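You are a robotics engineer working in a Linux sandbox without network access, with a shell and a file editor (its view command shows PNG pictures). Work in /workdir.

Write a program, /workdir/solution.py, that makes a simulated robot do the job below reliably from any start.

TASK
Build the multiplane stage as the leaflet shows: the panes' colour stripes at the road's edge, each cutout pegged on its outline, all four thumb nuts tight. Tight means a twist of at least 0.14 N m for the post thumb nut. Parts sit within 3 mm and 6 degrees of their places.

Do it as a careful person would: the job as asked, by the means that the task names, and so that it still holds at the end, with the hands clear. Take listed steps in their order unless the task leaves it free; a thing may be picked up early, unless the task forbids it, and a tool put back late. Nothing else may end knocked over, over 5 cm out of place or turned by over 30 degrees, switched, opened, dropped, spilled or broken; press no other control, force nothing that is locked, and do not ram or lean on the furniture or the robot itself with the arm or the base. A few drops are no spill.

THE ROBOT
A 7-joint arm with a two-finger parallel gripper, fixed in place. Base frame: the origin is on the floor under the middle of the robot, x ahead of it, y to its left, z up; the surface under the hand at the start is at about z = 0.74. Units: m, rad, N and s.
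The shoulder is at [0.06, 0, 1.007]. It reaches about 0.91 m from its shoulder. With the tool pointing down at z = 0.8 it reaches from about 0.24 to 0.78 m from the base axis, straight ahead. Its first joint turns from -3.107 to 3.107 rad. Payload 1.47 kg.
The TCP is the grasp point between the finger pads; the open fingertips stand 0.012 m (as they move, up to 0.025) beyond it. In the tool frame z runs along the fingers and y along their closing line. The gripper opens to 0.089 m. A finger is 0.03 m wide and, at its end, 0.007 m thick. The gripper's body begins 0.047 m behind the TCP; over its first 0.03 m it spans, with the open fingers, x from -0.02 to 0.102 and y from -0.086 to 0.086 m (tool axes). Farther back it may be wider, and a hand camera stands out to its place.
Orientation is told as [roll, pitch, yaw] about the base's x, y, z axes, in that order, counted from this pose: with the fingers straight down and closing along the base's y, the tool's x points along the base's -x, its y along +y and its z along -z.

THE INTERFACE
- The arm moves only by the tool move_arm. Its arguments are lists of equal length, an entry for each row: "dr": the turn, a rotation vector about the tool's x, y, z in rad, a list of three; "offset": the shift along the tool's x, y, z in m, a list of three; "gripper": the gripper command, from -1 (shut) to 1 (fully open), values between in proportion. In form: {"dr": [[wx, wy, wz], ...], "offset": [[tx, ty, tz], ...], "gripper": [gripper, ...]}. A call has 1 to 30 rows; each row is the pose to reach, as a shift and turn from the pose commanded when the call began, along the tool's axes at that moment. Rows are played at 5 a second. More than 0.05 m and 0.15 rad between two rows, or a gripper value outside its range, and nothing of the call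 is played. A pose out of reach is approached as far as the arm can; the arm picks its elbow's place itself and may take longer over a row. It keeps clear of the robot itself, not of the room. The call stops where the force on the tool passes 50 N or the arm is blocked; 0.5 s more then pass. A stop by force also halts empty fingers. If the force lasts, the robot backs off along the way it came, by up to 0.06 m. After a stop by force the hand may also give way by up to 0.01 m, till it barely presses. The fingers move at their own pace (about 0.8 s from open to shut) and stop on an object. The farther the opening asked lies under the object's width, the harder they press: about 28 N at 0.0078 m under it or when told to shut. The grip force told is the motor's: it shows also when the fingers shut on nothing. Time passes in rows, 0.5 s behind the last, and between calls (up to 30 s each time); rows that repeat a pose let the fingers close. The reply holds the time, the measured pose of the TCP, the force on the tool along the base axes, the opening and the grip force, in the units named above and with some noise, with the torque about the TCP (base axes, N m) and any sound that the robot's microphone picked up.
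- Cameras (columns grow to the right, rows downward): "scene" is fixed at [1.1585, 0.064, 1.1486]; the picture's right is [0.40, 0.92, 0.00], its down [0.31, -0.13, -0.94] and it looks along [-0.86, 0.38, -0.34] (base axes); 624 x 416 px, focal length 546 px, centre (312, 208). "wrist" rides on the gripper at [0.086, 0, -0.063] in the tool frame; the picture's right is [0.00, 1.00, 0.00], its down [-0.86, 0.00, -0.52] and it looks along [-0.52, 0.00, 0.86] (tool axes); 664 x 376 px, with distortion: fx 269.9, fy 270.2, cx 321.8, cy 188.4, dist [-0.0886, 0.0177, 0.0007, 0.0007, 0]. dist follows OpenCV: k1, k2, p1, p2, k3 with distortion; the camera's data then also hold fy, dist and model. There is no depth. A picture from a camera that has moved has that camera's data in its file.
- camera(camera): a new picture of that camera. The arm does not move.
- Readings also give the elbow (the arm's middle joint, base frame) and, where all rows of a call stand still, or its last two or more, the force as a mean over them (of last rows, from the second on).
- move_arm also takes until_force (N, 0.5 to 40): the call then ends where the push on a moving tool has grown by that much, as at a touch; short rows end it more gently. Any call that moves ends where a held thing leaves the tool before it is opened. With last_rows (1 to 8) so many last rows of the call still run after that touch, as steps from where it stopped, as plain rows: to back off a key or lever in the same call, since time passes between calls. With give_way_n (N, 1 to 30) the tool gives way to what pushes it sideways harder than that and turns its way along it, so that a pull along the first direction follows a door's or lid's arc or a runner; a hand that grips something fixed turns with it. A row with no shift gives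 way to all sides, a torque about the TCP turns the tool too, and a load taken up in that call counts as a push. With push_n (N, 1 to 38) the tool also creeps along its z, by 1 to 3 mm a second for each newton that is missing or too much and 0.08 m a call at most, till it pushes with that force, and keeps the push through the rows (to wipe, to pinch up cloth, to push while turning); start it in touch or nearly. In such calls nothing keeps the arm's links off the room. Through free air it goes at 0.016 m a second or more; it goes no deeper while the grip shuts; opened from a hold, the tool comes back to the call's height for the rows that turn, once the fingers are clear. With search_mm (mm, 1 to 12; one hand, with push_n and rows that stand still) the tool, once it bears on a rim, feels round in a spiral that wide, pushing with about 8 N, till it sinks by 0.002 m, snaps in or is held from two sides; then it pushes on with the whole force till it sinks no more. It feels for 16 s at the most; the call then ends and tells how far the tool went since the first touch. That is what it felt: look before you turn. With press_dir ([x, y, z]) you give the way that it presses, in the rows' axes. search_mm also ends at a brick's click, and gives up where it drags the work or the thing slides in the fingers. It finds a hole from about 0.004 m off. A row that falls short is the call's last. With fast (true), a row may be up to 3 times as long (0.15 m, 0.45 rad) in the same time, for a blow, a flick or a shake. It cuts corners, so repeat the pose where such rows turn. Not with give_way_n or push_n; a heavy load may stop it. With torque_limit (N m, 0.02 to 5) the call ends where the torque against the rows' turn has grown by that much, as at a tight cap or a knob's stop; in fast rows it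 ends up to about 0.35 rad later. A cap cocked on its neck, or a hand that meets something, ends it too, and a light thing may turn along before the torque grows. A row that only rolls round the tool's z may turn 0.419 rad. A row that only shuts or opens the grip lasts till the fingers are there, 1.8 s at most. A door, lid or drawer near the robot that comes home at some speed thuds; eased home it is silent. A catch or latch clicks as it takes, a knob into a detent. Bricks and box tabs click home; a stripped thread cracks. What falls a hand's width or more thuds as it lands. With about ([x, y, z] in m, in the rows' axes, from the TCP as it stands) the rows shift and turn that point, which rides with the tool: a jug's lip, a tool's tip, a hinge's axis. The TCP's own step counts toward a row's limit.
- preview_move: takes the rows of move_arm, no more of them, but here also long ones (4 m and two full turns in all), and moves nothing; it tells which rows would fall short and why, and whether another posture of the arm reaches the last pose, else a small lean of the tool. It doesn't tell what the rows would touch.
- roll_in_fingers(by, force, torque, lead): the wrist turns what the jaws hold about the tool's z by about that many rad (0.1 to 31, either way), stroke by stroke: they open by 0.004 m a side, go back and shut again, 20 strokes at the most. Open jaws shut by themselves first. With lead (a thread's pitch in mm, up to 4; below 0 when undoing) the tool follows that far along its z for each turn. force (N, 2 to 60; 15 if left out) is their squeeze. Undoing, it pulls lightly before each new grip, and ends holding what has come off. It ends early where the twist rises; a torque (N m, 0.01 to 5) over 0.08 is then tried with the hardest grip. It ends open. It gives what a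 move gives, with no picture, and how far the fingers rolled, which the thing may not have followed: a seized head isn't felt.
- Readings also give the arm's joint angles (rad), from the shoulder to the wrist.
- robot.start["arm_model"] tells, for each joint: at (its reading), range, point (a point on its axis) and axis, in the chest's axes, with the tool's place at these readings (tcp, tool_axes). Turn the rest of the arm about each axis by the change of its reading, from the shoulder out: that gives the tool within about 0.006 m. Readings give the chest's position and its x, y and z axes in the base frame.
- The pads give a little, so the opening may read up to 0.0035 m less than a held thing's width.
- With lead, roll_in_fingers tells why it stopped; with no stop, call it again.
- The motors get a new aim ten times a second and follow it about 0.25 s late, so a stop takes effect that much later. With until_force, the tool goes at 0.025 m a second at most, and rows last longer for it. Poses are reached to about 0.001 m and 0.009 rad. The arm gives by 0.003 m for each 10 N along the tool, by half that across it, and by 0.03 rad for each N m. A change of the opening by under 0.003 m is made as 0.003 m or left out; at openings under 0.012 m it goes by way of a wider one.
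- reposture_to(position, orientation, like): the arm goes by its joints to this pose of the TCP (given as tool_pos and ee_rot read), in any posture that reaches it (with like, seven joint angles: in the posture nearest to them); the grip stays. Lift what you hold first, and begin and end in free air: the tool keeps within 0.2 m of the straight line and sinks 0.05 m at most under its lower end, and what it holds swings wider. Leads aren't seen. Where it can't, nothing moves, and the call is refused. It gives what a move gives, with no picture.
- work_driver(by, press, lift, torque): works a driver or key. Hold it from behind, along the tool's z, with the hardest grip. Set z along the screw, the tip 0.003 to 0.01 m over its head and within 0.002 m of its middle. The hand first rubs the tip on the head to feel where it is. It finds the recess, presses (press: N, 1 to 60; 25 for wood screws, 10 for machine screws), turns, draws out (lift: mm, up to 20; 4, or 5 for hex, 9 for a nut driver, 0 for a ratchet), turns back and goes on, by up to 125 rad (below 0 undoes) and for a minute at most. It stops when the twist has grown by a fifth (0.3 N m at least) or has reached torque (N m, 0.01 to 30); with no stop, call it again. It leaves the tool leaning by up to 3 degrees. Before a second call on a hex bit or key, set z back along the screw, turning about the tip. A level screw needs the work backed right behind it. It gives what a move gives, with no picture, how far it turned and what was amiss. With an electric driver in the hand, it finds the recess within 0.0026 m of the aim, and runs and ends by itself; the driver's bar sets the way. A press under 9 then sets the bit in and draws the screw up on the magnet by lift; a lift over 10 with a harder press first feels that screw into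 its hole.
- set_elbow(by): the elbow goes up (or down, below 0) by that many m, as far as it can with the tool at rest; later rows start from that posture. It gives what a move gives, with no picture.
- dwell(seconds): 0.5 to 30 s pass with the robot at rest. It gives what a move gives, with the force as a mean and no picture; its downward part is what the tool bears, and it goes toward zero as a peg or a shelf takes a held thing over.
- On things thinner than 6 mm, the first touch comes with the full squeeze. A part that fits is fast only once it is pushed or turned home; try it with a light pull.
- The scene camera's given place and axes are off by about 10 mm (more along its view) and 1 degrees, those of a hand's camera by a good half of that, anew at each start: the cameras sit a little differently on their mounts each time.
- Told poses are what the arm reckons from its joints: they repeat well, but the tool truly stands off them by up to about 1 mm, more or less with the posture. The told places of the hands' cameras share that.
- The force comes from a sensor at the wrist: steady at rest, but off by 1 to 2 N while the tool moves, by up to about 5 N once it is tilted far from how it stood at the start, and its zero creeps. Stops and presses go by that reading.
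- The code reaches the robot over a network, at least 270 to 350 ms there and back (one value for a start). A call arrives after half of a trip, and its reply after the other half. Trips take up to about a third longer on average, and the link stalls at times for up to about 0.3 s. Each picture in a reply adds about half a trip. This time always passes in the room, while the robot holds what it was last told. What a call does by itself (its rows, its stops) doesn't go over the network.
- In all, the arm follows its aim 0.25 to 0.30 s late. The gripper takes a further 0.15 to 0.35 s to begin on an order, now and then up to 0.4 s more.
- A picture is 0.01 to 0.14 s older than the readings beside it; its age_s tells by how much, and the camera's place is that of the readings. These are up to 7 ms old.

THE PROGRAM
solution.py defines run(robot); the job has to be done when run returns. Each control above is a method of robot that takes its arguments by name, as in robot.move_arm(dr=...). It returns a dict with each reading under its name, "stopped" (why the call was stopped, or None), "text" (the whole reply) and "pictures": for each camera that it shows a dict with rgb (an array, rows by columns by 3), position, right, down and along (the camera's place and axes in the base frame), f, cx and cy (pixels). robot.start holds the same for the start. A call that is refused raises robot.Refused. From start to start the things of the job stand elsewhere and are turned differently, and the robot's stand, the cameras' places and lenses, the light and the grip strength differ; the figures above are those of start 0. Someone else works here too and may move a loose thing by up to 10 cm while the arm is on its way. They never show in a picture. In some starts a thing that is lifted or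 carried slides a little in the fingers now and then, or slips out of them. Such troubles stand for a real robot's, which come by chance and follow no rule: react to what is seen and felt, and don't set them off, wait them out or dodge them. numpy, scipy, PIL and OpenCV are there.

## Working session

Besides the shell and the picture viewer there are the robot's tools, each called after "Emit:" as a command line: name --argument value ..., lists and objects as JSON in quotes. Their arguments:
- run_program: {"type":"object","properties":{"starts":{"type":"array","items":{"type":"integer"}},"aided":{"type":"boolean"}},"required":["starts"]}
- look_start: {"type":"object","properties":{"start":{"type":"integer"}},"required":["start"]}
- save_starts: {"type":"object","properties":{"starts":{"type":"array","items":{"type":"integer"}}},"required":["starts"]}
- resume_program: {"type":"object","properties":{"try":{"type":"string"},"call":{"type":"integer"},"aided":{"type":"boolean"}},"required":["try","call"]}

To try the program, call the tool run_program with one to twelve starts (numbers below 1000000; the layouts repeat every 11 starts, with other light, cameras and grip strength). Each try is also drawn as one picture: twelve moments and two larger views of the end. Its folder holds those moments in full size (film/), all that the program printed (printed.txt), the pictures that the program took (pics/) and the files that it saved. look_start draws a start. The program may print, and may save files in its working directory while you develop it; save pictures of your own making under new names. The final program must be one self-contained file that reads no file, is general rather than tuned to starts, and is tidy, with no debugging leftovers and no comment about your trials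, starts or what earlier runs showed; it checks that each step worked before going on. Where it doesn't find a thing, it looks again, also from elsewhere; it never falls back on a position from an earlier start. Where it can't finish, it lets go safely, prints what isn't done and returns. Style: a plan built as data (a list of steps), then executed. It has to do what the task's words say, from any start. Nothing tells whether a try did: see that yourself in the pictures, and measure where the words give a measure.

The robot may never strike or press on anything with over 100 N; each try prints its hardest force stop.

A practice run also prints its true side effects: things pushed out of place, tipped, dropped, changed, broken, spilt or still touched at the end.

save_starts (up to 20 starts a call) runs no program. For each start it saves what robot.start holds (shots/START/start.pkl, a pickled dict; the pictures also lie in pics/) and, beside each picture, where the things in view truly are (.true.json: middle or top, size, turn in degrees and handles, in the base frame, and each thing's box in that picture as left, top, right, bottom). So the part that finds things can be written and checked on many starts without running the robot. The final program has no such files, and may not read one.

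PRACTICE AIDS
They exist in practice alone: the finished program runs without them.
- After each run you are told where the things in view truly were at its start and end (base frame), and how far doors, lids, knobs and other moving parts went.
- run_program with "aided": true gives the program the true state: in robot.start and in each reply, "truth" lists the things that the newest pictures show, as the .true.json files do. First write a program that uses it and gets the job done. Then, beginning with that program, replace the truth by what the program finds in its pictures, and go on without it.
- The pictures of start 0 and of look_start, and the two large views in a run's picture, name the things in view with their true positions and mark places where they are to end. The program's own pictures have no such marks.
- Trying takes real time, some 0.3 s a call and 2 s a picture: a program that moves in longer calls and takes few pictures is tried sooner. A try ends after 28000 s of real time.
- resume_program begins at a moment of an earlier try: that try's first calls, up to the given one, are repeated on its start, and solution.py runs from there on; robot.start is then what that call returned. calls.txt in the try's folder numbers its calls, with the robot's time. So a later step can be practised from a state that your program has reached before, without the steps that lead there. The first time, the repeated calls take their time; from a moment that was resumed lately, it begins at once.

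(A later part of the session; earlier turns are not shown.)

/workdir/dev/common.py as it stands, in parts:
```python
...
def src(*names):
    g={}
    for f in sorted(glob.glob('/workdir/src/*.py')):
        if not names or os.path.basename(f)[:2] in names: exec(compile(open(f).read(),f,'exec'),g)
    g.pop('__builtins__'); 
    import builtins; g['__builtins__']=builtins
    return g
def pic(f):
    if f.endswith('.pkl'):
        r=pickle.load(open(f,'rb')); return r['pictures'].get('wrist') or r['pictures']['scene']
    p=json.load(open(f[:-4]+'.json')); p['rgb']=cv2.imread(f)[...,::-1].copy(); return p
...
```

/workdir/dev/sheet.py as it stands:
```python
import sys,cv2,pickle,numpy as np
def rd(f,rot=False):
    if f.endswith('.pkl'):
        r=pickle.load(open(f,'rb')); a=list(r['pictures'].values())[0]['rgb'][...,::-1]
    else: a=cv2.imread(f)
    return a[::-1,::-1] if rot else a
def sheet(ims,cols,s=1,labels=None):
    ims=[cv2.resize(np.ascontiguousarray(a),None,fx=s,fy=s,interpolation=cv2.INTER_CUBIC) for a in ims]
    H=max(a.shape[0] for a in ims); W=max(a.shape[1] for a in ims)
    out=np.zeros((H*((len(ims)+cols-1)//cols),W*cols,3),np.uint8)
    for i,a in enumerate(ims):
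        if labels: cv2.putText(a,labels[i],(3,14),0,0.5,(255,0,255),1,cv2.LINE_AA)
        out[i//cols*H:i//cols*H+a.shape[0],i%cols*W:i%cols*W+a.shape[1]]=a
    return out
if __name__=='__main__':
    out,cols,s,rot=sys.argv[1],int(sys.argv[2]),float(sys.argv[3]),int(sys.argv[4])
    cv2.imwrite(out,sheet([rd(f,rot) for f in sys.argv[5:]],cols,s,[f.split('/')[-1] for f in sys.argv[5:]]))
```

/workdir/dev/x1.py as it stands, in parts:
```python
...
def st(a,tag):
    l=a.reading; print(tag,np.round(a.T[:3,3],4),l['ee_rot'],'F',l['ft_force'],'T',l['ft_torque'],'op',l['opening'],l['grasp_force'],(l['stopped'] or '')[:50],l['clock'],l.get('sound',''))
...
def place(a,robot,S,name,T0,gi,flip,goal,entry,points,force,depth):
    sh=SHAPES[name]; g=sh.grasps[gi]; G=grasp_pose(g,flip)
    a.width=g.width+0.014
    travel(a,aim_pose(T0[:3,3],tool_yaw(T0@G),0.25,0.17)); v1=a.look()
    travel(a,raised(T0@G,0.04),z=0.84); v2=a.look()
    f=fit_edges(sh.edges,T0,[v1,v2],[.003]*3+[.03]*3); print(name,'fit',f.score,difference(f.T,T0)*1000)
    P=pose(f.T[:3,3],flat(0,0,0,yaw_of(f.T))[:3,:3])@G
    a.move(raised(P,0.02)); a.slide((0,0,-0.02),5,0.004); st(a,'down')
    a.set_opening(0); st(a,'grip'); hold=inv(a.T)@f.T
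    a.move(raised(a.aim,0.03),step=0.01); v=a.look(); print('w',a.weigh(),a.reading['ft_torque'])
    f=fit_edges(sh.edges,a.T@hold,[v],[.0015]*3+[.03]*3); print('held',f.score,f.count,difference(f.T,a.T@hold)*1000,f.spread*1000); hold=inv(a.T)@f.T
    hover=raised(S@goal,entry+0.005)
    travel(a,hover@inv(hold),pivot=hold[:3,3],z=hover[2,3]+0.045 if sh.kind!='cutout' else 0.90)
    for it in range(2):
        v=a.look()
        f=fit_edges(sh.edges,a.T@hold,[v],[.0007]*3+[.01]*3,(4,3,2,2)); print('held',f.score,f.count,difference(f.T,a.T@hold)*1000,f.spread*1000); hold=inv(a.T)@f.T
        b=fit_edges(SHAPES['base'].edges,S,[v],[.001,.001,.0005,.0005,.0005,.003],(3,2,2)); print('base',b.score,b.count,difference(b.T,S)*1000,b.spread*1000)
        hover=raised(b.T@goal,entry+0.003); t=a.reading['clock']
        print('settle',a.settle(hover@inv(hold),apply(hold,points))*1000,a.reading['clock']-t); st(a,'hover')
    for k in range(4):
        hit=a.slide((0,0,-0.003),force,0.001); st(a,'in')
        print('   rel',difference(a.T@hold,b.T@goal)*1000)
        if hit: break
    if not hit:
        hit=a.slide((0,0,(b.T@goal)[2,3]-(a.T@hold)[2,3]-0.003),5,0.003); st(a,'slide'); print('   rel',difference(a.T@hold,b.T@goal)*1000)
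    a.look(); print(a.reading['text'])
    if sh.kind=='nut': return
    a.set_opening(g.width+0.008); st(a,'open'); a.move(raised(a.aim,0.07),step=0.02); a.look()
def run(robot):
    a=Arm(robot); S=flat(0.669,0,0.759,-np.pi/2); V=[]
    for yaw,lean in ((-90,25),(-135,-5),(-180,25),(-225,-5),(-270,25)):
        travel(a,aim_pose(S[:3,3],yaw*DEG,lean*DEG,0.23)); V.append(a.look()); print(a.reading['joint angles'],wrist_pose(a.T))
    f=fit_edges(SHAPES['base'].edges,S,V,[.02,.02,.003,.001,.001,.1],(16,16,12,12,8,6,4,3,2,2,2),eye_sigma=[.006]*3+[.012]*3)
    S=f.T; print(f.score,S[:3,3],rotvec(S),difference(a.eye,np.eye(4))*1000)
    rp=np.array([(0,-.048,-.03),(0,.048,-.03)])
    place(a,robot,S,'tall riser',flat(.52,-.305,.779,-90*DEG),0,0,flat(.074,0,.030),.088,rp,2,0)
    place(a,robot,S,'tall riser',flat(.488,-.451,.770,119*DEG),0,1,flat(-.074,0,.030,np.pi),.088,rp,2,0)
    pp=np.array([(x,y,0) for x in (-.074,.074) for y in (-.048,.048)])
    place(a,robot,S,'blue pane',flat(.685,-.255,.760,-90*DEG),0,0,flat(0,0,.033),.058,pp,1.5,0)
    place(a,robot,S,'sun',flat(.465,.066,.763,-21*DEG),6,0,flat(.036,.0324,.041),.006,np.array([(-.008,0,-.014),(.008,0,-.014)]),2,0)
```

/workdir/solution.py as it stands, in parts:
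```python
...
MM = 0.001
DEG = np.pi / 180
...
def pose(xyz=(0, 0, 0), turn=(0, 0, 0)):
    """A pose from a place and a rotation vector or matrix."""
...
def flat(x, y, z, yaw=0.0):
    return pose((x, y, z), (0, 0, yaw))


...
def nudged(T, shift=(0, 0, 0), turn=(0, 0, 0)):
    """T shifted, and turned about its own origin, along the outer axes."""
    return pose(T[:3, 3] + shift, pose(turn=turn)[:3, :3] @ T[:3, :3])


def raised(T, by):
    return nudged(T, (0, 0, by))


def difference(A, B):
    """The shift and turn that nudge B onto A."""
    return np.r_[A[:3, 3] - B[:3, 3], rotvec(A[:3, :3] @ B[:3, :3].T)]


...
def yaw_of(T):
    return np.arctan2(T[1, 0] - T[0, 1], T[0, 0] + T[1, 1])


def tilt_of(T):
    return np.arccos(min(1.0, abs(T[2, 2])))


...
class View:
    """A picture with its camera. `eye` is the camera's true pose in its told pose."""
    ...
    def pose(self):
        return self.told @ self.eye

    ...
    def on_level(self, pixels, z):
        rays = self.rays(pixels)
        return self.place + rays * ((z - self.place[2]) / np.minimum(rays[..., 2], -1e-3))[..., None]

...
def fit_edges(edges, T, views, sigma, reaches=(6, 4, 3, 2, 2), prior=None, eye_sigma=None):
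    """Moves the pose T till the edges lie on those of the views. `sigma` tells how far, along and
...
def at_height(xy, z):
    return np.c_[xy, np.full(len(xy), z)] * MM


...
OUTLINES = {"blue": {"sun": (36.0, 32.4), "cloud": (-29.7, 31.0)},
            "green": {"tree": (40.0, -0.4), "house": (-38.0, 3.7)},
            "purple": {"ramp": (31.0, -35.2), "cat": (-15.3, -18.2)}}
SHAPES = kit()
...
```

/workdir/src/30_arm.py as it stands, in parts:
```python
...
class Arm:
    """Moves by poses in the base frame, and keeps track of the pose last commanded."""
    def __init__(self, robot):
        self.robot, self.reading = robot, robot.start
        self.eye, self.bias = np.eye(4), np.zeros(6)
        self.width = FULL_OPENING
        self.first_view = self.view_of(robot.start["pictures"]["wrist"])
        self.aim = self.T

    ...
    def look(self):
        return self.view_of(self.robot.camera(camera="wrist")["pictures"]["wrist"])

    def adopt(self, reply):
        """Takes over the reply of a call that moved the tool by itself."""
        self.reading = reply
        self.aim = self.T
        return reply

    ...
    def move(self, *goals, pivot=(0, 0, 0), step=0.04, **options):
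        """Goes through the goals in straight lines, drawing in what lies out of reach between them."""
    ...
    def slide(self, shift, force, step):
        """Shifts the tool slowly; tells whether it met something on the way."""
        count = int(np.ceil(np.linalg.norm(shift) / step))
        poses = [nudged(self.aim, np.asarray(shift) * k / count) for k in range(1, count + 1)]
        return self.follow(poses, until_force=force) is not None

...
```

Emit:
run_program --starts '[4]' --aided true

```text
start 4: the program ran to its end; ended at 190 s after 126 calls; force stops 0; side effects: none; picture: runs/005_start4/film.png
truly, at the start (base frame, m): tall riser middle [0.488, -0.451, 0.755], turned 119.0 degrees; tall riser middle [0.52, -0.305, 0.764], turned -90.0 degrees; pane with blue grips middle [0.685, -0.255, 0.765], turned -90.0 degrees; cloud cutout middle [0.569, -0.05, 0.755], turned -28.0 degrees; sun cutout middle [0.465, 0.066, 0.756], turned -21.0 degrees; medium riser middle [0.459, -0.141, 0.761], turned 72.0 degrees; medium riser middle [0.52, -0.265, 0.761], turned -90.0 degrees; pane with green grips middle [0.515, 0.255, 0.765], turned -90.0 degrees; house cutout middle [0.473, 0.01, 0.758], turned -90.0 degrees; tree cutout middle [0.545, 0.095, 0.758], turned -90.0 degrees; low riser middle [0.52, -0.225, 0.758], turned -90.0 degrees; low riser middle [0.461, -0.35, 0.758], turned 86.0 degrees; pane with purple grips middle [0.685, 0.255, 0.765], turned -90.0 degrees; skating cat cutout middle [0.473, -0.075, 0.758], turned -90.0 degrees; ramp cutout middle [0.546, 0.011, 0.758], turned -90.0 degrees; post thumb nut middle [0.632, 0.117, 0.755], turned -90.0 degrees
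truly, at the end (base frame, m): tall riser middle [0.671, 0.074, 0.774], turned 90.0 degrees; tall riser middle [0.671, -0.074, 0.774], turned -90.0 degrees; pane with blue grips middle [0.67, 0.0, 0.797], turned -90.0 degrees; cloud cutout middle [0.569, -0.05, 0.755], turned -28.0 degrees; sun cutout middle [0.702, -0.036, 0.793], turned -91.0 degrees; medium riser middle [0.459, -0.141, 0.761], turned 72.0 degrees; medium riser middle [0.52, -0.265, 0.761], turned -90.0 degrees; pane with green grips middle [0.515, 0.255, 0.765], turned -90.0 degrees; house cutout middle [0.473, 0.01, 0.758], turned -90.0 degrees; tree cutout middle [0.545, 0.095, 0.758], turned -90.0 degrees; low riser middle [0.52, -0.225, 0.758], turned -90.0 degrees; low riser middle [0.461, -0.35, 0.758], turned 86.0 degrees; pane with purple grips middle [0.685, 0.255, 0.765], turned -90.0 degrees; skating cat cutout middle [0.473, -0.075, 0.758], turned -90.0 degrees; ramp cutout middle [0.546, 0.011, 0.758], turned -90.0 degrees; post thumb nut middle [0.632, 0.117, 0.755], turned -90.0 degrees
96.81 818.05] [0.006, 0.003, 3.14] F [0.0, 0.0, 0.1] T [0.01, 0.0, 0.02] op 0.0205 0.0  150.6 
sun fit 0.9177557223012855 [-0.79  0.13  0.47  4.32  9.85 -0.35]
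down [463.63  65.33 781.29] [0.0, -0.002, -0.368] F [0.1, -0.1, 0.2] T [0.02, 0.0, 0.01] op 0.0464 0.1  165.0 
grip [463.53  65.53 781.49] [0.002, -0.002, -0.368] F [-0.1, -0.1, 0.4] T [0.01, 0.0, 0.01] op 0.032 27.9  166.8 
w [-0.02 -0.03 -0.3 ] [0.01, 0.01, 0.0]
held 0.70992479329878 73.30000000000001 [ 0.2  -0.64 -0.33  4.92  9.66 -0.54] [ 0.79  0.4   0.84 19.42 17.44 29.66]
held 0.6287165351162627 73.30000000000001 [-0.09  0.19 -0.26 -1.14 -0.03  0.03] [0.24 0.49 0.45 9.26 9.38 9.99]
base 0.8129780783918962 257.8 [ 0.33 -0.43  0.36 -0.   -0.01 -0.42] [0.11 0.25 0.24 0.5  0.5  1.88]
settle 0.2748368188980838 5.400000000000006
hover [701.49 -35.26 827.36] [0.003, -0.02, -1.576] F [0.3, 0.1, 0.0] T [0.0, 0.03, 0.01] op 0.032 28.1  179.5 
held 0.6442515395312028 73.30000000000001 [-0.02  0.02 -0.05 -1.62 -0.2   0.05] [0.24 0.49 0.45 9.18 9.36 9.99]
base 0.8152942615233565 259.79999999999995 [ 0.54 -0.52  0.31 -0.   -0.01 -0.15] [0.11 0.24 0.23 0.5  0.5  1.88]
settle 0.29634392500385387 1.8000000000000114
hover [701.57 -35.25 827.44] [0.003, -0.019, -1.576] F [0.0, 0.1, -0.1] T [0.0, -0.01, 0.01] op 0.032 28.1  181.3 
in [701.67 -35.55 824.24] [0.003, -0.019, -1.576] F [0.1, 0.0, 0.0] T [0.01, 0.01, 0.01] op 0.032 27.8  182.7 
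   rel [ 0.15 -0.02  5.9   0.69  0.53 -0.91]
in [701.57 -35.75 821.14] [0.003, -0.019, -1.576] F [0.2, -0.1, 0.0] T [0.0, -0.01, 0.01] op 0.032 27.7  184.2 
   rel [ 0.05 -0.22  2.8   0.69  0.53 -0.91]
in [701.67 -35.35 818.54] [0.003, -0.019, -1.576] F [0.1, 0.1, 0.3] T [0.0, 0.0, 0.02] op 0.032 28.0 stopped in row 3: the force on the tool changed by 185.9 
   rel [ 0.15  0.18  0.2   0.69  0.53 -0.91]
clock: 185.9
tool_pos: [0.7021, -0.0355, 0.8189]
ee_rot: [0.003, -0.019, -1.576]
ft_force: [0.1, 0.1, 0.3]
ft_torque: [0.0, 0.0, 0.02]
opening: 0.032
grasp_force: 28.0
joint angles: [0.463, 0.902, -0.759, 1.374, 0.627, 1.108, -1.944]
elbow: [0.303, 0.081, 1.159]
joints allow a turn about the tool's z of: [5.236, -1.745]
chest position: [0.0, -0.0002, 1.0069]
chest axes: [[1.0, 0.0, 0.0], [0.0, 1.0, 0.0], [0.0, 0.0, 1.0]]
stopped in row 3: the force on the tool changed by as much as was asked; the commanded pose now lies on the row's line, as far along as the tool got
open [701.3  -35.38 818.55] [0.003, -0.019, -1.576] F [0.1, 0.1, 0.0] T [-0.01, 0.02, 0.02] op 0.0403 0.0  188.1
```

```bash
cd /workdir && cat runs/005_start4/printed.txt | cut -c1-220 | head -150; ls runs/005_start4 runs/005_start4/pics
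```

```text
[0.243, 0.768, -0.754, 1.349, 0.901, 1.468, -2.201] (np.float64(0.08060544001896641), np.float64(-1.7364337227624955))
[0.675, 0.897, -1.054, 1.288, 0.686, 1.41, -1.115] (np.float64(0.06795911013982736), np.float64(-0.760208640645484))
[1.323, 0.611, -1.382, 2.19, 1.114, 0.614, -0.764] (np.float64(0.2651767039139042), np.float64(-0.002354144896130903))
[0.632, 0.974, -1.187, 1.265, 0.911, 1.527, 0.319] (np.float64(0.06802945848203767), np.float64(0.7623373527548842))
[1.037, 1.236, -1.454, 1.358, 0.792, 1.41, 1.319] (np.float64(0.08058607423705832), np.float64(1.7373140468379602))
0.8330402704342481 [0.67 0.   0.76] [ 0.   -0.   -1.57] [ 0.61 -1.82 -4.58 -5.17  3.89 -0.13]
tall riser fit 0.7810214763228572 [-0.96 -0.17  0.29 -0.62 -8.01 -1.95]
down [ 519.81 -305.63  791.33] [0.0, 0.0, 3.14] F [0.2, 0.1, 0.0] T [0.0, 0.03, 0.0] op 0.0323 0.0  27.6 
grip [ 519.81 -305.63  791.43] [0.0, 0.0, 3.14] F [0.0, 0.2, 0.4] T [0.01, 0.07, -0.01] op 0.0179 28.0  29.4 
w [-0.05  0.15 -0.58] [0.01, -0.02, 0.0]
held 0.7470834249418645 131.8 [-0.33 -0.45 -0.48  0.81  7.16 -0.59] [ 0.45  0.13  0.57 27.28  6.93  3.07]
held 0.7416265629065006 132.8 [-0.14 -0.15 -0.04  0.17  0.76 -1.81] [0.34 0.12 0.41 9.9  5.23 2.71]
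base 0.7672947055477852 312.0 [ 0.11  0.05  0.21  0.   -0.    0.07] [0.2  0.28 0.35 0.5  0.5  2.19]
settle 0.4027931667953884 3.0
hover [670.28 -73.65 892.63] [0.002, 0.0, -3.135] F [0.0, 0.0, -0.4] T [0.01, 0.0, 0.0] op 0.0179 28.0  39.0 
held 0.7554181027801182 132.8 [-0.06  0.   -0.06  0.2   0.55 -0.38] [0.34 0.12 0.4  9.9  5.2  2.65]
base 0.7376441329808335 312.0 [-0.18  0.32  0.24  0.01 -0.    0.07] [0.21 0.29 0.36 0.5  0.5  2.22]
settle 0.2264544685580767 1.7000000000000028
hover [669.7  -73.53 892.2 ] [0.002, 0.0, 3.14] F [0.2, 0.1, -0.5] T [0.0, 0.03, 0.01] op 0.0179 28.5  40.7 
in [669.5  -73.73 889.6 ] [0.002, 0.0, 3.14] F [0.3, 0.1, -0.2] T [0.0, 0.04, 0.01] op 0.0179 27.5  42.1 
   rel [-0.24 -0.31 88.25 -0.11 -0.91 -2.45]
in [669.8  -73.83 885.8 ] [0.002, 0.0, 3.14] F [0.2, -0.1, -0.2] T [0.02, 0.03, 0.01] op 0.0179 28.1  43.6 
   rel [ 0.06 -0.41 84.45 -0.11 -0.91 -2.45]
in [670.1  -73.83 883.6 ] [0.002, 0.002, 3.14] F [0.2, 0.0, -0.4] T [0.0, 0.02, 0.01] op 0.0179 27.6  45.0 
   rel [ 0.39 -0.41 82.25 -0.11 -2.91 -2.45]
in [669.9  -74.03 880.9 ] [0.002, 0.0, 3.14] F [0.2, 0.0, -0.3] T [0.01, 0.04, 0.01] op 0.0179 27.6  46.4 
   rel [ 0.16 -0.61 79.55 -0.11 -0.91 -2.45]
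slide [669.9  -73.83 801.6 ] [0.002, 0.0, 3.14] F [0.5, 0.0, 0.4] T [-0.03, 0.03, 0.0] op 0.0179 28.9 stopped in row 8: the force on the tool changed by 53.9 
   rel [ 0.16 -0.41  0.25 -0.11 -0.91 -2.45]
clock: 53.9
tool_pos: [0.6709, -0.0737, 0.8013]
ee_rot: [0.002, 0.0, 3.14]
ft_force: [0.5, 0.0, 0.4]
ft_torque: [-0.03, 0.03, 0.0]
opening: 0.0179
grasp_force: 28.9
joint angles: [0.557, 0.942, -0.944, 1.525, 0.822, 1.105, -0.571]
elbow: [0.299, 0.099, 1.1538]
joints allow a turn about the tool's z of: [3.665, -3.316]
chest position: [0.0, -0.0002, 1.0069]
chest axes: [[1.0, 0.0, 0.0], [0.0, 1.0, 0.0], [0.0, 0.0, 1.0]]
stopped in row 8: the force on the tool changed by as much as was asked; the commanded pose now lies on the row's line, as far along as the tool got
open [670.47 -73.88 801.24] [0.002, 0.0, 3.14] F [0.2, 0.0, 0.1] T [0.01, 0.02, 0.0] op 0.0259 0.0  56.1 
tall riser fit 0.8059015852694659 [-1.29 -1.04 -0.81 -1.41  2.88 -4.77]
down [ 486.66 -452.34  780.35] [0.003, 0.0, -2.637] F [0.0, 0.2, 0.1] T [-0.02, 0.0, 0.0] op 0.032 0.2  67.7 
grip [ 486.86 -452.04  780.45] [0.003, 0.0, -2.637] F [0.1, 0.1, 0.1] T [-0.02, 0.0, 0.01] op 0.0179 28.1  69.3 
w [ 0.22  0.06 -0.42] [0.0, 0.01, 0.0]
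held 0.7321963853949298 132.8 [ 0.06 -0.2   0.28 -0.24  2.11  1.16] [ 0.4   0.25  0.59 24.23 14.85  2.95]
held 0.7618951987785939 132.8 [-0.13 -0.09  0.05 -0.03 -2.76 -1.91] [0.34 0.11 0.4  9.89 5.19 2.63]
base 0.7582292121380984 312.0 [-0.39 -0.19  0.08 -0.01 -0.01 -0.38] [0.19 0.27 0.35 0.5  0.5  2.17]
settle 0.3035277017761589 1.6999999999999886
hover [669.03  74.   889.96] [0.0, 0.005, -3.141] F [0.1, 0.0, -0.3] T [0.0, 0.01, 0.01] op 0.0179 28.3  79.1 
held 0.7521511026533753 132.8 [-0.01  0.01  0.03 -0.   -0.95 -0.1 ] [0.34 0.12 0.4  9.89 5.17 2.7 ]
base 0.7666167675568774 312.0 [-0.46 -0.27  0.07 -0.01 -0.01 -0.27] [0.18 0.27 0.35 0.5  0.5  2.17]
settle 0.8912566989462603 7.900000000000006
hover [669.82  74.32 890.77] [0.0, -0.002, -3.14] F [0.2, 0.0, -0.4] T [0.01, 0.03, 0.0] op 0.0179 27.7  87.0 
in [669.62  74.12 887.97] [0.0, -0.002, -3.14] F [0.1, -0.1, -0.5] T [0.02, 0.0, 0.01] op 0.0179 28.1  88.4 
   rel [ 0.83  0.09 88.6   2.84  2.88 -0.65]
in [669.42  73.82 884.37] [0.0, -0.002, -3.14] F [0.0, 0.0, -0.2] T [0.01, 0.01, 0.0] op 0.0179 28.0  89.8 
   rel [ 0.63 -0.21 85.    2.84  2.88 -0.65]
in [669.52  74.02 882.27] [0.0, -0.002, -3.14] F [0.0, -0.1, -0.2] T [0.03, 0.0, 0.0] op 0.0179 27.5  91.3 
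   rel [ 0.73 -0.01 82.9   2.84  2.88 -0.65]
in [669.42  73.92 878.97] [0.0, -0.002, -3.14] F [0.0, 0.0, -0.3] T [0.0, 0.02, 0.01] op 0.0179 28.0  92.7 
   rel [ 0.63 -0.11 79.6   2.84  2.88 -0.65]
slide [669.32  73.32 799.47] [-0.002, -0.002, -3.14] F [0.1, 0.0, 0.3] T [0.03, -0.01, 0.02] op 0.0179 27.2 stopped in row 8: the force on the tool changed by 100.1 
   rel [ 0.53 -0.69  0.1   4.84  2.89 -0.65]
clock: 100.1
tool_pos: [0.6701, 0.0736, 0.7992]
ee_rot: [-0.002, -0.002, -3.14]
ft_force: [0.1, 0.0, 0.3]
ft_torque: [0.03, -0.01, 0.02]
opening: 0.0179
grasp_force: 27.2
joint angles: [0.812, 0.963, -0.97, 1.525, 0.853, 1.121, -0.349]
elbow: [0.2691, 0.1571, 1.15]
joints allow a turn about the tool's z of: [3.491, -3.665]
chest position: [0.0, -0.0002, 1.0069]
chest axes: [[1.0, 0.0, 0.0], [0.0, 1.0, 0.0], [0.0, 0.0, 1.0]]
stopped in row 8: the force on the tool changed by as much as was asked; the commanded pose now lies on the row's line, as far along as the tool got
open [669.25  73.41 799.21] [0.0, -0.002, -3.14] F [0.2, 0.0, 0.0] T [0.0, 0.02, 0.01] op 0.0259 0.0  102.2 
blue pane fit 0.7649840349174994 [-0.8   0.09 -0.02 -0.27  0.1  -0.71]
down [ 684.36 -157.67  785.99] [0.0, 0.003, 3.14] F [0.2, -0.2, 0.1] T [0.03, 0.01, 0.0] op 0.0259 0.1  113.8 
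grip [ 684.46 -157.57  786.29] [0.0, 0.003, 3.14] F [-0.2, -0.1, 0.2] T [0.06, -0.01, -0.02] op 0.0122 27.9  115.4 
w [ 0.06 -0.02 -1.14] [0.11, 0.01, 0.01]
held 0.8240496625300754 174.0 [-0.62  0.26  0.5  -1.32 -1.44  0.35] [0.24 0.28 0.25 4.61 3.39 4.53]
held 0.8173897019533315 174.0 [ 0.06  0.21 -0.52  2.73 -0.14 -0.4 ] [0.22 0.24 0.22 4.19 3.21 4.11]
base 0.7739216323357491 312.0 [-0.31 -0.47  0.11 -0.01 -0.01 -0.67] [0.19 0.31 0.33 0.5  0.5  2.15]
settle 0.7397332160779908 7.900000000000006
hover [669.78  96.05 878.85] [-0.002, 0.003, 3.14] F [0.0, 0.0, -0.8] T [0.11, -0.01, 0.01] op 0.0122 28.0  130.0 
held 0.8200913310494101 174.0 [-0.04  0.06 -0.16  2.01 -0.47 -1.04] [0.22 0.23 0.22 4.17 3.14 4.11]
base 0.7868003632631128 312.0 [-0.49 -0.12  0.01 -0.   -0.01 -0.32] [0.18 0.3  0.33 0.5  0.5  2.14]
settle 0.5085300900629077 7.900000000000006
hover [669.38  97.09 878.25] [0.0, 0.003, 3.141] F [-0.1, -0.2, -1.2] T [0.13, -0.02, 0.01] op 0.0122 28.0  137.9 
in [668.98  97.29 874.95] [0.0, 0.002, 3.141] F [0.1, -0.2, -0.8] T [0.13, 0.01, 0.01] op 0.0122 28.1  139.3 
   rel [-0.07  0.45 57.18  1.9  -0.32  1.48]
in [669.28  97.49 872.45] [0.0, 0.002, 3.141] F [0.0, 0.0, -0.9] T [0.11, -0.03, 0.02] op 0.0122 28.2  140.8 
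   rel [ 0.23  0.65 54.68  1.9  -0.32  1.48]
in [669.18  97.29 869.25] [0.0, 0.002, 3.141] F [0.1, -0.1, -0.8] T [0.11, -0.03, 0.03] op 0.0122 27.2  142.2 
   rel [ 0.13  0.45 51.48  1.9  -0.32  1.48]
in [669.48  97.49 866.25] [0.0, 0.002, 3.141] F [0.1, 0.0, -0.9] T [0.1, 0.0, 0.01] op 0.0122 27.9  143.6 
   rel [ 0.43  0.65 48.48  1.9  -0.32  1.48]
slide [669.78  97.09 817.85] [0.006, 0.003, 3.14] F [0.1, -0.1, 0.2] T [0.01, 0.05, 0.03] op 0.0122 27.9 stopped in row 18: the force on the tool changed b 148.5 
   rel [ 0.65  0.1   0.66 -4.11 -1.31  0.47]
clock: 148.5
tool_pos: [0.6704, 0.0971, 0.8181]
ee_rot: [0.006, 0.003, 3.14]
ft_force: [0.1, -0.1, 0.2]
ft_torque: [0.01, 0.05, 0.03]
opening: 0.0122
grasp_force: 27.9
joint angles: [0.841, 0.93, -0.967, 1.506, 0.808, 1.136, -0.283]
elbow: [0.2609, 0.1602, 1.1581]
joints allow a turn about the tool's z of: [3.491, -3.665]
chest position: [0.0, -0.0002, 1.0069]
chest axes: [[1.0, 0.0, 0.0], [0.0, 1.0, 0.0], [0.0, 0.0, 1.0]]
stopped in row 18: the force on the tool changed by as much as was asked; the commanded pose now lies on the row's line, as far along as the tool got
open [669.68  96.81 818.05] [0.006, 0.003, 3.14] F [0.0, 0.0, 0.1] T [0.01, 0.0, 0.02] op 0.0205 0.0  150.6 
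sun fit 0.9177557223012855 [-0.79  0.13  0.47  4.32  9.85 -0.35]
down [463.63  65.33 781.29] [0.0, -0.002, -0.368] F [0.1, -0.1, 0.2] T [0.02, 0.0, 0.01] op 0.0464 0.1  165.0 
grip [463.53  65.53 781.49] [0.002, -0.002, -0.368] F [-0.1, -0.1, 0.4] T [0.01, 0.0, 0.01] op 0.032 27.9  166.8 
w [-0.02 -0.03 -0.3 ] [0.01, 0.01, 0.0]
held 0.70992479329878 73.30000000000001 [ 0.2  -0.64 -0.33  4.92  9.66 -0.54] [ 0.79  0.4   0.84 19.42 17.44 29.66]
held 0.6287165351162627 73.30000000000001 [-0.09  0.19 -0.26 -1.14 -0.03  0.03] [0.24 0.49 0.45 9.26 9.38 9.99]
base 0.8129780783918962 257.8 [ 0.33 -0.43  0.36 -0.   -0.01 -0.42] [0.11 0.25 0.24 0.5  0.5  1.88]
settle 0.2748368188980838 5.400000000000006
hover [701.49 -35.26 827.36] [0.003, -0.02, -1.576] F [0.3, 0.1, 0.0] T [0.0, 0.03, 0.01] op 0.032 28.1  179.5 
held 0.6442515395312028 73.30000000000001 [-0.02  0.02 -0.05 -1.62 -0.2   0.05] [0.24 0.49 0.45 9.18 9.36 9.99]
base 0.8152942615233565 259.79999999999995 [ 0.54 -0.52  0.31 -0.   -0.01 -0.15] [0.11 0.24 0.23 0.5  0.5  1.88]
settle 0.29634392500385387 1.8000000000000114
hover [701.57 -35.25 827.44] [0.003, -0.019, -1.576] F [0.0, 0.1, -0.1] T [0.0, -0.01, 0.01] op 0.032 28.1  181.3 
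in [701.67 -35.55 824.24] [0.003, -0.019, -1.576] F [0.1, 0.0, 0.0] T [0.01, 0.01, 0.01] op 0.032 27.8  182.7 
   rel [ 0.15 -0.02  5.9   0.69  0.53 -0.91]
in [701.57 -35.75 821.14] [0.003, -0.019, -1.576] F [0.2, -0.1, 0.0] T [0.0, -0.01, 0.01] op 0.032 27.7  184.2 
   rel [ 0.05 -0.22  2.8   0.69  0.53 -0.91]
in [701.67 -35.35 818.54] [0.003, -0.019, -1.576] F [0.1, 0.1, 0.3] T [0.0, 0.0, 0.02] op 0.032 28.0 stopped in row 3: the force on the tool changed by 185.9 
   rel [ 0.15  0.18  0.2   0.69  0.53 -0.91]
clock: 185.9
tool_pos: [0.7021, -0.0355, 0.8189]
ee_rot: [0.003, -0.019, -1.576]
ft_force: [0.1, 0.1, 0.3]
ft_torque: [0.0, 0.0, 0.02]
opening: 0.032
grasp_force: 28.0
joint angles: [0.463, 0.902, -0.759, 1.374, 0.627, 1.108, -1.944]
elbow: [0.303, 0.081, 1.159]
joints allow a turn about the tool's z of: [5.236, -1.745]
chest position: [0.0, -0.0002, 1.0069]
chest axes: [[1.0, 0.0, 0.0], [0.0, 1.0, 0.0], [0.0, 0.0, 1.0]]
stopped in row 3: the force on the tool changed by as much as was asked; the commanded pose now lies on the row's line, as far along as the tool got
open [701.3  -35.38 818.55] [0.003, -0.019, -1.576] F [0.1, 0.1, 0.0] T [-0.01, 0.02, 0.02] op 0.0403 0.0  188.1 
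runs/005_start4:
calls.txt
film
film.png
pics
printed.txt
solution.py

runs/005_start4/pics:
000_scene.json
000_scene.png
000_wrist.json
000_wrist.png
002_wrist.json
002_wrist.png
005_wrist.json
005_wrist.png
007_wrist.json
007_wrist.png
010_wrist.json
010_wrist.png
012_wrist.json
012_wrist.png
015_wrist.json
015_wrist.png
017_wrist.json
017_wrist.png
023_wrist.json
023_wrist.png
027_wrist.json
027_wrist.png
031_wrist.json
031_wrist.png
041_wrist.json
041_wrist.png
045_wrist.json
045_wrist.png
047_wrist.json
047_wrist.png
050_wrist.json
050_wrist.png
056_wrist.json
056_wrist.png
060_wrist.json
060_wrist.png
062_wrist.json
062_wrist.png
078_wrist.json
078_wrist.png
082_wrist.json
082_wrist.png
084_wrist.json
084_wrist.png
087_wrist.json
087_wrist.png
093_wrist.json
093_wrist.png
096_wrist.json
096_wrist.png
104_wrist.json
104_wrist.png
119_wrist.json
119_wrist.png
122_wrist.json
122_wrist.png
126_wrist.json
126_wrist.png
128_wrist.json
128_wrist.png
134_wrist.json
134_wrist.png
137_wrist.json
137_wrist.png
143_wrist.json
143_wrist.png
149_wrist.json
149_wrist.png
152_wrist.json
152_wrist.png
```

View /workdir/runs/005_start4/film.png

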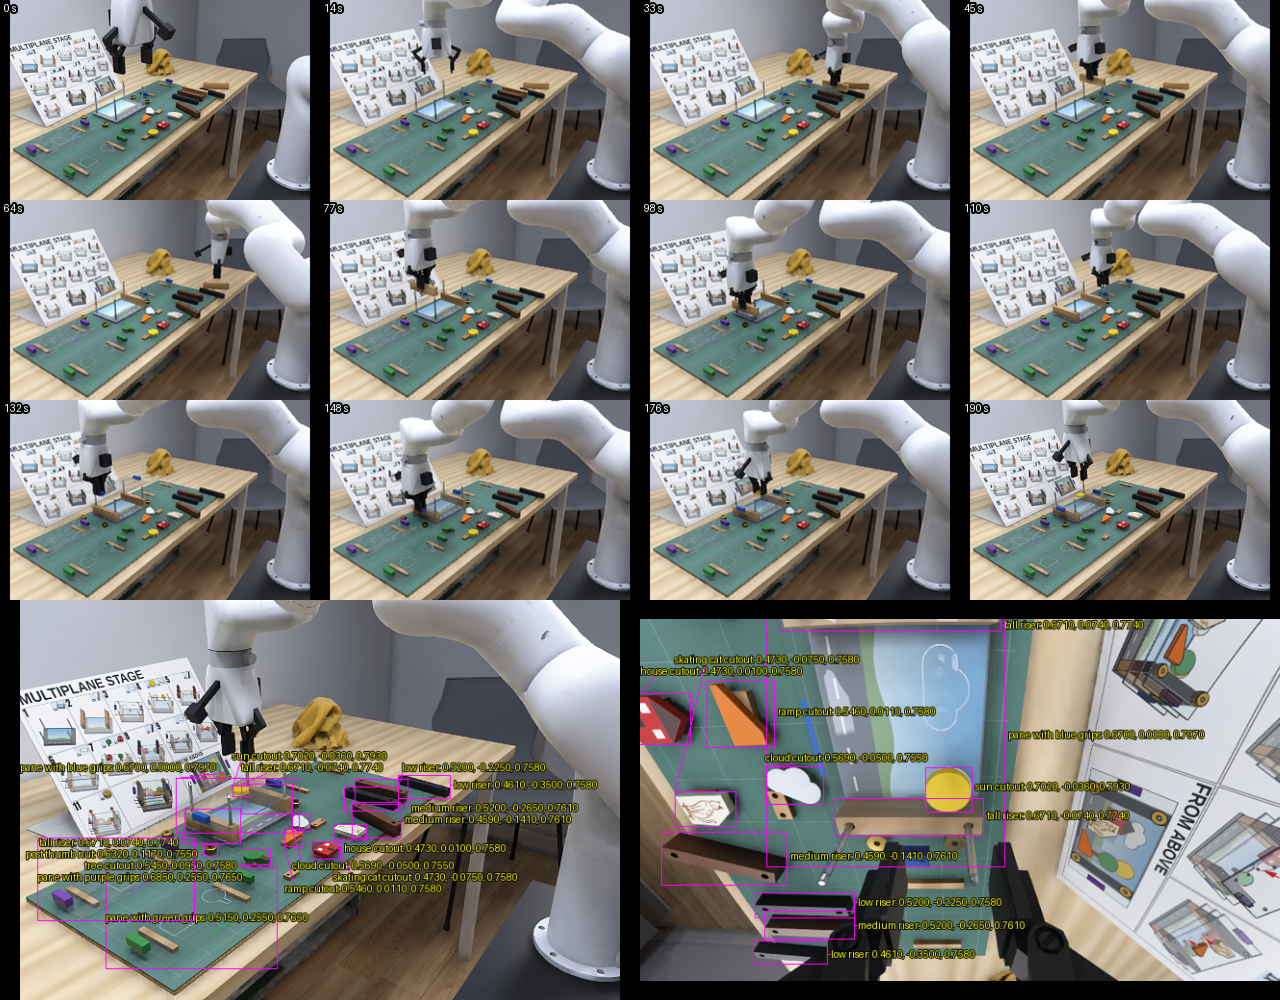

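```bash
cd /workdir && P=runs/005_start4/pics; python dev/sheet.py tmp/a.png 2 1 0 $P/002_wrist.png $P/007_wrist.png $P/031_wrist.png $P/104_wrist.png $P/126_wrist.png $P/149_wrist.png; tail -5 runs/005_start4/calls.txt; cat shots/4/pics/*wrist.true.json | head -40
```

```text
122 185.9 s move_arm
123 186.2 s camera
124 188.1 s move_arm
125 189.7 s move_arm
126 190.0 s camera
{"time_s": 0.0, "things": [{"name": "tall riser", "centre": [0.488, -0.451, 0.755], "size": [0.018, 0.118, 0.03], "yaw": 119.0, "tilt": 0, "foot_top_z": [0.74, 0.77]}, {"name": "tall riser", "centre": [0.52, -0.305, 0.764], "size": [0.018, 0.118, 0.03], "yaw": -90.0, "tilt": 0, "foot_top_z": [0.749, 0.779], "box": [-22, 143, 27, 218]}, {"name": "pane with blue grips", "centre": [0.685, -0.255, 0.765], "size": [0.208, 0.12, 0.016], "yaw": -90.0, "tilt": 0, "foot_top_z": [0.757, 0.773], "box": [11, 231, 139, 280]}, {"name": "cloud cutout", "centre": [0.569, -0.05, 0.755], "size": [0.048, 0.027, 0.014], "yaw": -28.0, "tilt": 21, "foot_top_z": [0.743, 0.766], "box": [149, 194, 170, 219]}, {"name": "sun cutout", "centre": [0.465, 0.066, 0.756], "size": [0.032, 0.032, 0.014], "yaw": -21.0, "tilt": 0, "foot_top_z": [0.749, 0.763], "box": [205, 133, 231, 157]}, {"name": "medium riser", "centre": [0.459, -0.141, 0.761], "size": [0.018, 0.118, 0.024], "yaw": 72.0, "tilt": 0, "foot_top_z": [0.749, 0.773], "box": [54, 99, 94, 184]}, {"name": "medium riser", "centre": [0.52, -0.265, 0.761], "size": [0.018, 0.118, 0.024], "yaw": -90.0, "tilt": 0, "foot_top_z": [0.749, 0.773], "box": [-15, 143, 52, 217]}, {"name": "pane with green grips", "centre": [0.515, 0.255, 0.765], "size": [0.208, 0.12, 0.016], "yaw": -90.0, "tilt": 0, "foot_top_z": [0.757, 0.773], "box": [280, 138, 436, 212]}, {"name": "house cutout", "centre":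 [0.473, 0.01, 0.758], "size": [0.036, 0.046, 0.014], "yaw": -90.0, "tilt": 0, "foot_top_z": [0.751, 0.765], "box": [160, 135, 194, 169]}, {"name": "tree cutout", "centre": [0.545, 0.095, 0.758], "size": [0.034, 0.048, 0.014], "yaw": -90.0, "tilt": 0, "foot_top_z": [0.751, 0.765], "box": [236, 181, 259, 212]}, {"name": "low riser", "centre": [0.52, -0.225, 0.758], "size": [0.018, 0.118, 0.018], "yaw": -90.0, "tilt": 0, "foot_top_z": [0.749, 0.767], "box": [15, 142, 73, 214]}, {"name": "low riser", "centre": [0.461, -0.35, 0.758], "size": [0.018, 0.118, 0.018], "yaw": 86.0, "tilt": 0, "foot_top_z": [0.749, 0.767]}, {"name": "pane with purple grips", "centre": [0.685, 0.255, 0.765], "size": [0.208, 0.12, 0.016], "yaw": -90.0, "tilt": 0, "foot_top_z": [0.757, 0.773], "box": [288, 235, 413, 285]}, {"name": "skating cat cutout", "centre": [0.473, -0.075, 0.758], "size": [0.035, 0.048, 0.014], "yaw": -90.0, "tilt": 0, "foot_top_z": [0.751, 0.765], "box": [103, 135, 141, 169]}, {"name": "ramp cutout", "centre": [0.546, 0.011, 0.758], "size": [0.046, 0.028, 0.014], "yaw": -90.0, "tilt": 0, "foot_top_z": [0.751, 0.765], "box": [175, 188, 207, 206]}, {"name": "post thumb nut", "centre": [0.632, 0.117, 0.755], "size": [0.021, 0.021, 0.013], "yaw": -90.0, "tilt": 0, "foot_top_z": [0.749, 0.762], "box": [261, 232, 275, 245]}]}
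```

View /workdir/tmp/a.png

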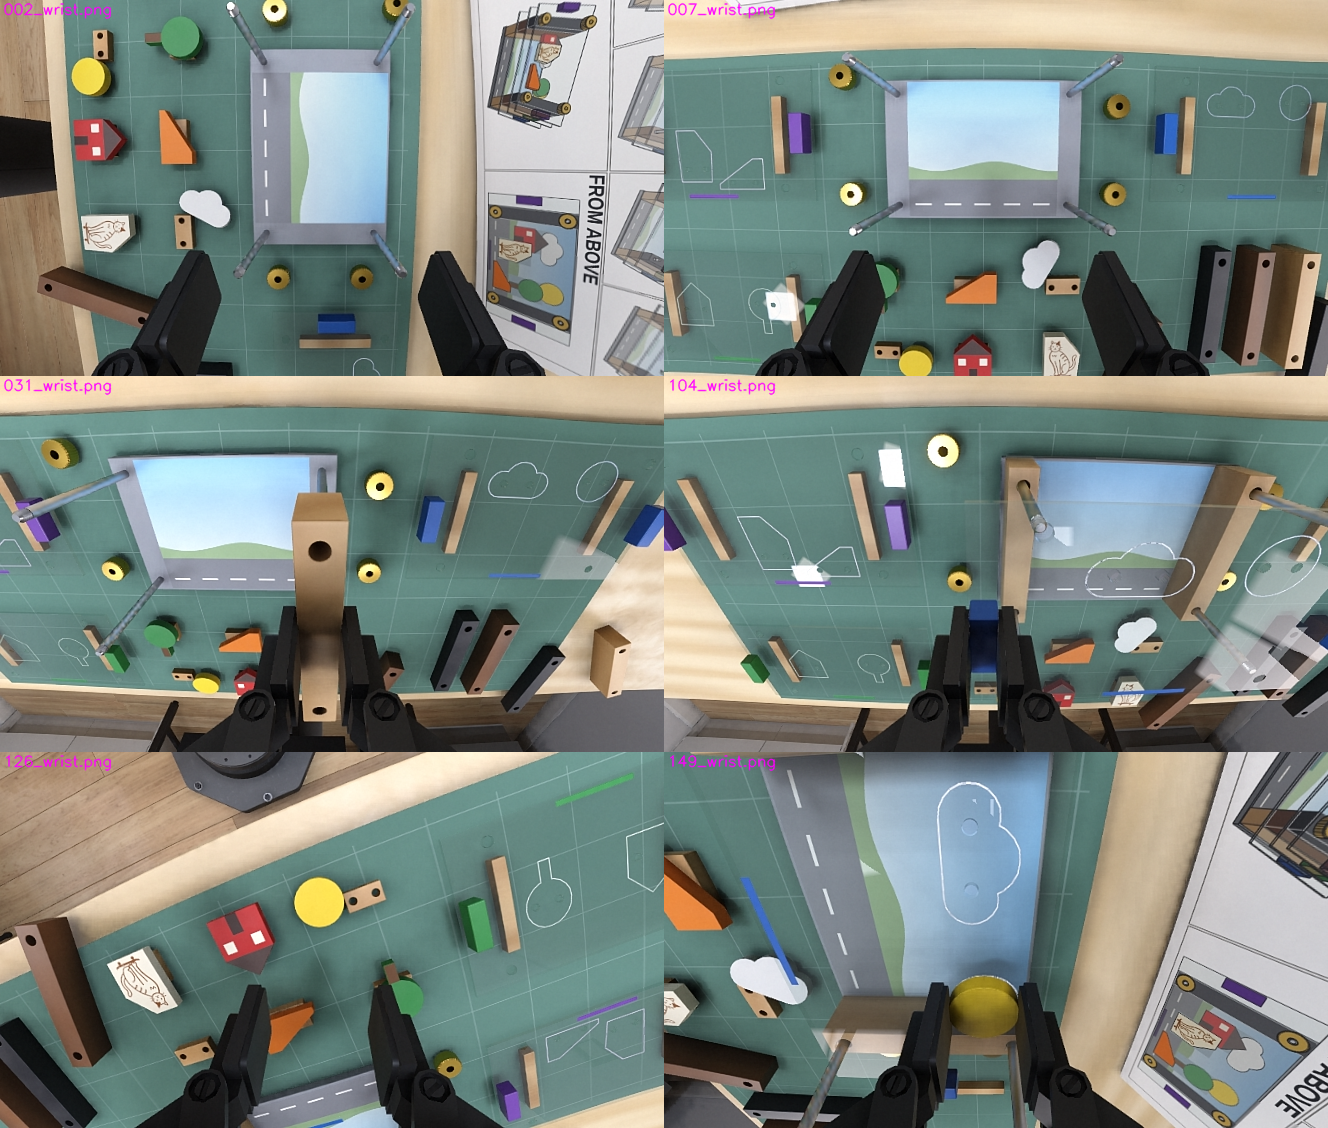

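```bash
cd /workdir && python - <<'E'
import sys; sys.path.insert(0,'dev')
from common import *
globals().update(src('10','20','30'))
eye=pose(np.array([0.61,-1.82,-4.58])*1e-3,np.array([-5.17,3.89,-0.13])*1e-3)
v=View(pic('runs/005_start4/pics/007_wrist.png'),eye)
print(v.on_level(np.array([[841-664,75],[851-664,194],[1117-664,106],[1115-664,194]]),0.762))
E
sed -i 's/        self.first_view = self.view_of(robot.start\["pictures"\]\["wrist"\])/        self.first_view = self.look()/' src/30_arm.py
python - <<'E'
s=open('/workdir/dev/x1.py').read()
s=s[:s.index('def run(robot)')]
s=s.replace("P=pose(f.T[:3,3],flat(0,0,0,yaw_of(f.T))[:3,:3])@G","P=(f.T if tilt_of(f.T)>0.06 else pose(f.T[:3,3],flat(0,0,0,yaw_of(f.T))[:3,:3]))@G")
s=s.replace("a.move(raised(P,0.02)); a.slide((0,0,-0.02),5,0.004)","a.move(nudged(P,-0.02*P[:3,2])); a.slide(0.02*P[:3,2],5,0.004)")
s=s.replace("for it in range(2):","for it in range(1):").replace("for k in range(4):","for k in range(1):").replace("(0,0,-0.003),force,0.001","(0,0,-0.010),force,0.001").replace("a.look(); print(a.reading['text'])","a.look()")
s=s.replace("    if sh.kind=='nut': return\n","""    if sh.kind=='nut':
        for k in range(3):
            r=a.adopt(robot.roll_in_fingers(by=31,force=15,torque=0.22,lead=1.0)); print(r['text']); st(a,'roll'); a.width=a.opening; a.look()
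            if r['stopped'] or 'twist' in r['text']: break
""")
s=s.replace("z=hover[2,3]+0.045 if sh.kind!='cutout' else 0.90","z=max(0.895,hover[2,3]+0.045)")
s+='''def run(robot):
    a=Arm(robot); a.eye[:]=pose(np.array([0.61,-1.82,-4.58])*1e-3,np.array([-5.17,3.89,-0.13])*1e-3); S=flat(0.6697,0,0.7592,-np.pi/2)
    rp=lambda h: np.array([(0,-.048,-h),(0,.048,-h)])
    pp=np.array([(x,y,0) for x in (-.074,.074) for y in (-.048,.048)])
    def cut(name,T,gi,flip,z):
        xy=[o[name] for o in OUTLINES.values() if name in o][0]
        place(a,robot,S,name,T,gi,flip,flat(xy[0]*MM,xy[1]*MM,z),.006,at_height(SHAPES[name].pegs,-14),2,0)
    cut('cloud',flat(.569,-.05,.755,-28*DEG)@pose(turn=(-21*DEG,0,0))@flat(0,0,.007),1,0,.041)
    place(a,robot,S,'medium riser',flat(.459,-.141,.773,72*DEG),0,1,flat(-.074,0,.057,np.pi),.055,rp(.024),2,0)
    place(a,robot,S,'medium riser',flat(.52,-.265,.773,-90*DEG),0,0,flat(.074,0,.057),.055,rp(.024),2,0)
    place(a,robot,S,'green pane',flat(.515,.255,.760,-90*DEG),1,0,flat(0,0,.060),.031,pp,1.5,0)
    cut('tree',flat(.545,.095,.765,-90*DEG),0,0,.068)
    cut('house',flat(.473,.010,.765,-90*DEG),0,0,.068)
    place(a,robot,S,'low riser',flat(.52,-.225,.767,-90*DEG),0,0,flat(.074,0,.078),.028,rp(.018),2,0)
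    place(a,robot,S,'low riser',flat(.461,-.35,.767,86*DEG),0,1,flat(-.074,0,.078,np.pi),.028,rp(.018),2,0)
    place(a,robot,S,'purple pane',flat(.685,.255,.760,-90*DEG),1,0,flat(0,0,.081),.010,pp,1.5,0)
    cut('ramp',flat(.546,.011,.765,-90*DEG),0,0,.089)
    cut('cat',flat(.473,-.075,.765,-90*DEG),1,0,.089)
'''
open('/workdir/dev/x2.py','w').write(s)
E
cat src/*.py dev/x2.py > solution.py; python - <<'E'
import sys; sys.path.insert(0,'/workdir/dev')
from common import *
globals().update(src('10','20','30'))
eye=pose(np.array([0.61,-1.82,-4.58])*1e-3,np.array([-5.17,3.89,-0.13])*1e-3)
V=[View(pic(f'/workdir/runs/005_start4/pics/{k}_wrist.png'),eye) for k in ('002','005','007','010','012','126')]
for s in (-1,1):
    T=flat(.569,-.05,.755,-28*DEG)@pose(turn=(s*21*DEG,0,0))@flat(0,0,.007)
    f=fit_edges(SHAPES['cloud'].edges,T,V,[.003]*3+[.05]*3); print(s,f.score,difference(f.T,T)*1000)
E
```

```text
[[ 0.7332  0.1214  0.762 ]
 [ 0.6306  0.1163  0.762 ]
 [ 0.707  -0.1153  0.762 ]
 [ 0.6308 -0.1168  0.762 ]]
-1 0.754166799783588 [-1.9809 -0.7707 -1.216  10.319  -1.3641 -2.2288]
1 0.38249256165573703 [ -0.5013   1.7734   2.2716 -49.3384  30.5937  13.7253]
```

```bash
cd /workdir && cat >> dev/x2.py <<'E'
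    ends=np.array([(0,0,-0.013)])
    place(a,robot,S,'thumb nut',flat(.6306,.1163,.762,-90*DEG),0,0,flat(-.074,-.048,.094),.007,ends,2,0)
    place(a,robot,S,'thumb nut',flat(.6308,-.1168,.762,-90*DEG),0,0,flat(.074,-.048,.094),.007,ends,2,0)
E
cat src/*.py dev/x2.py > solution.py
```

```text
(no output)
```

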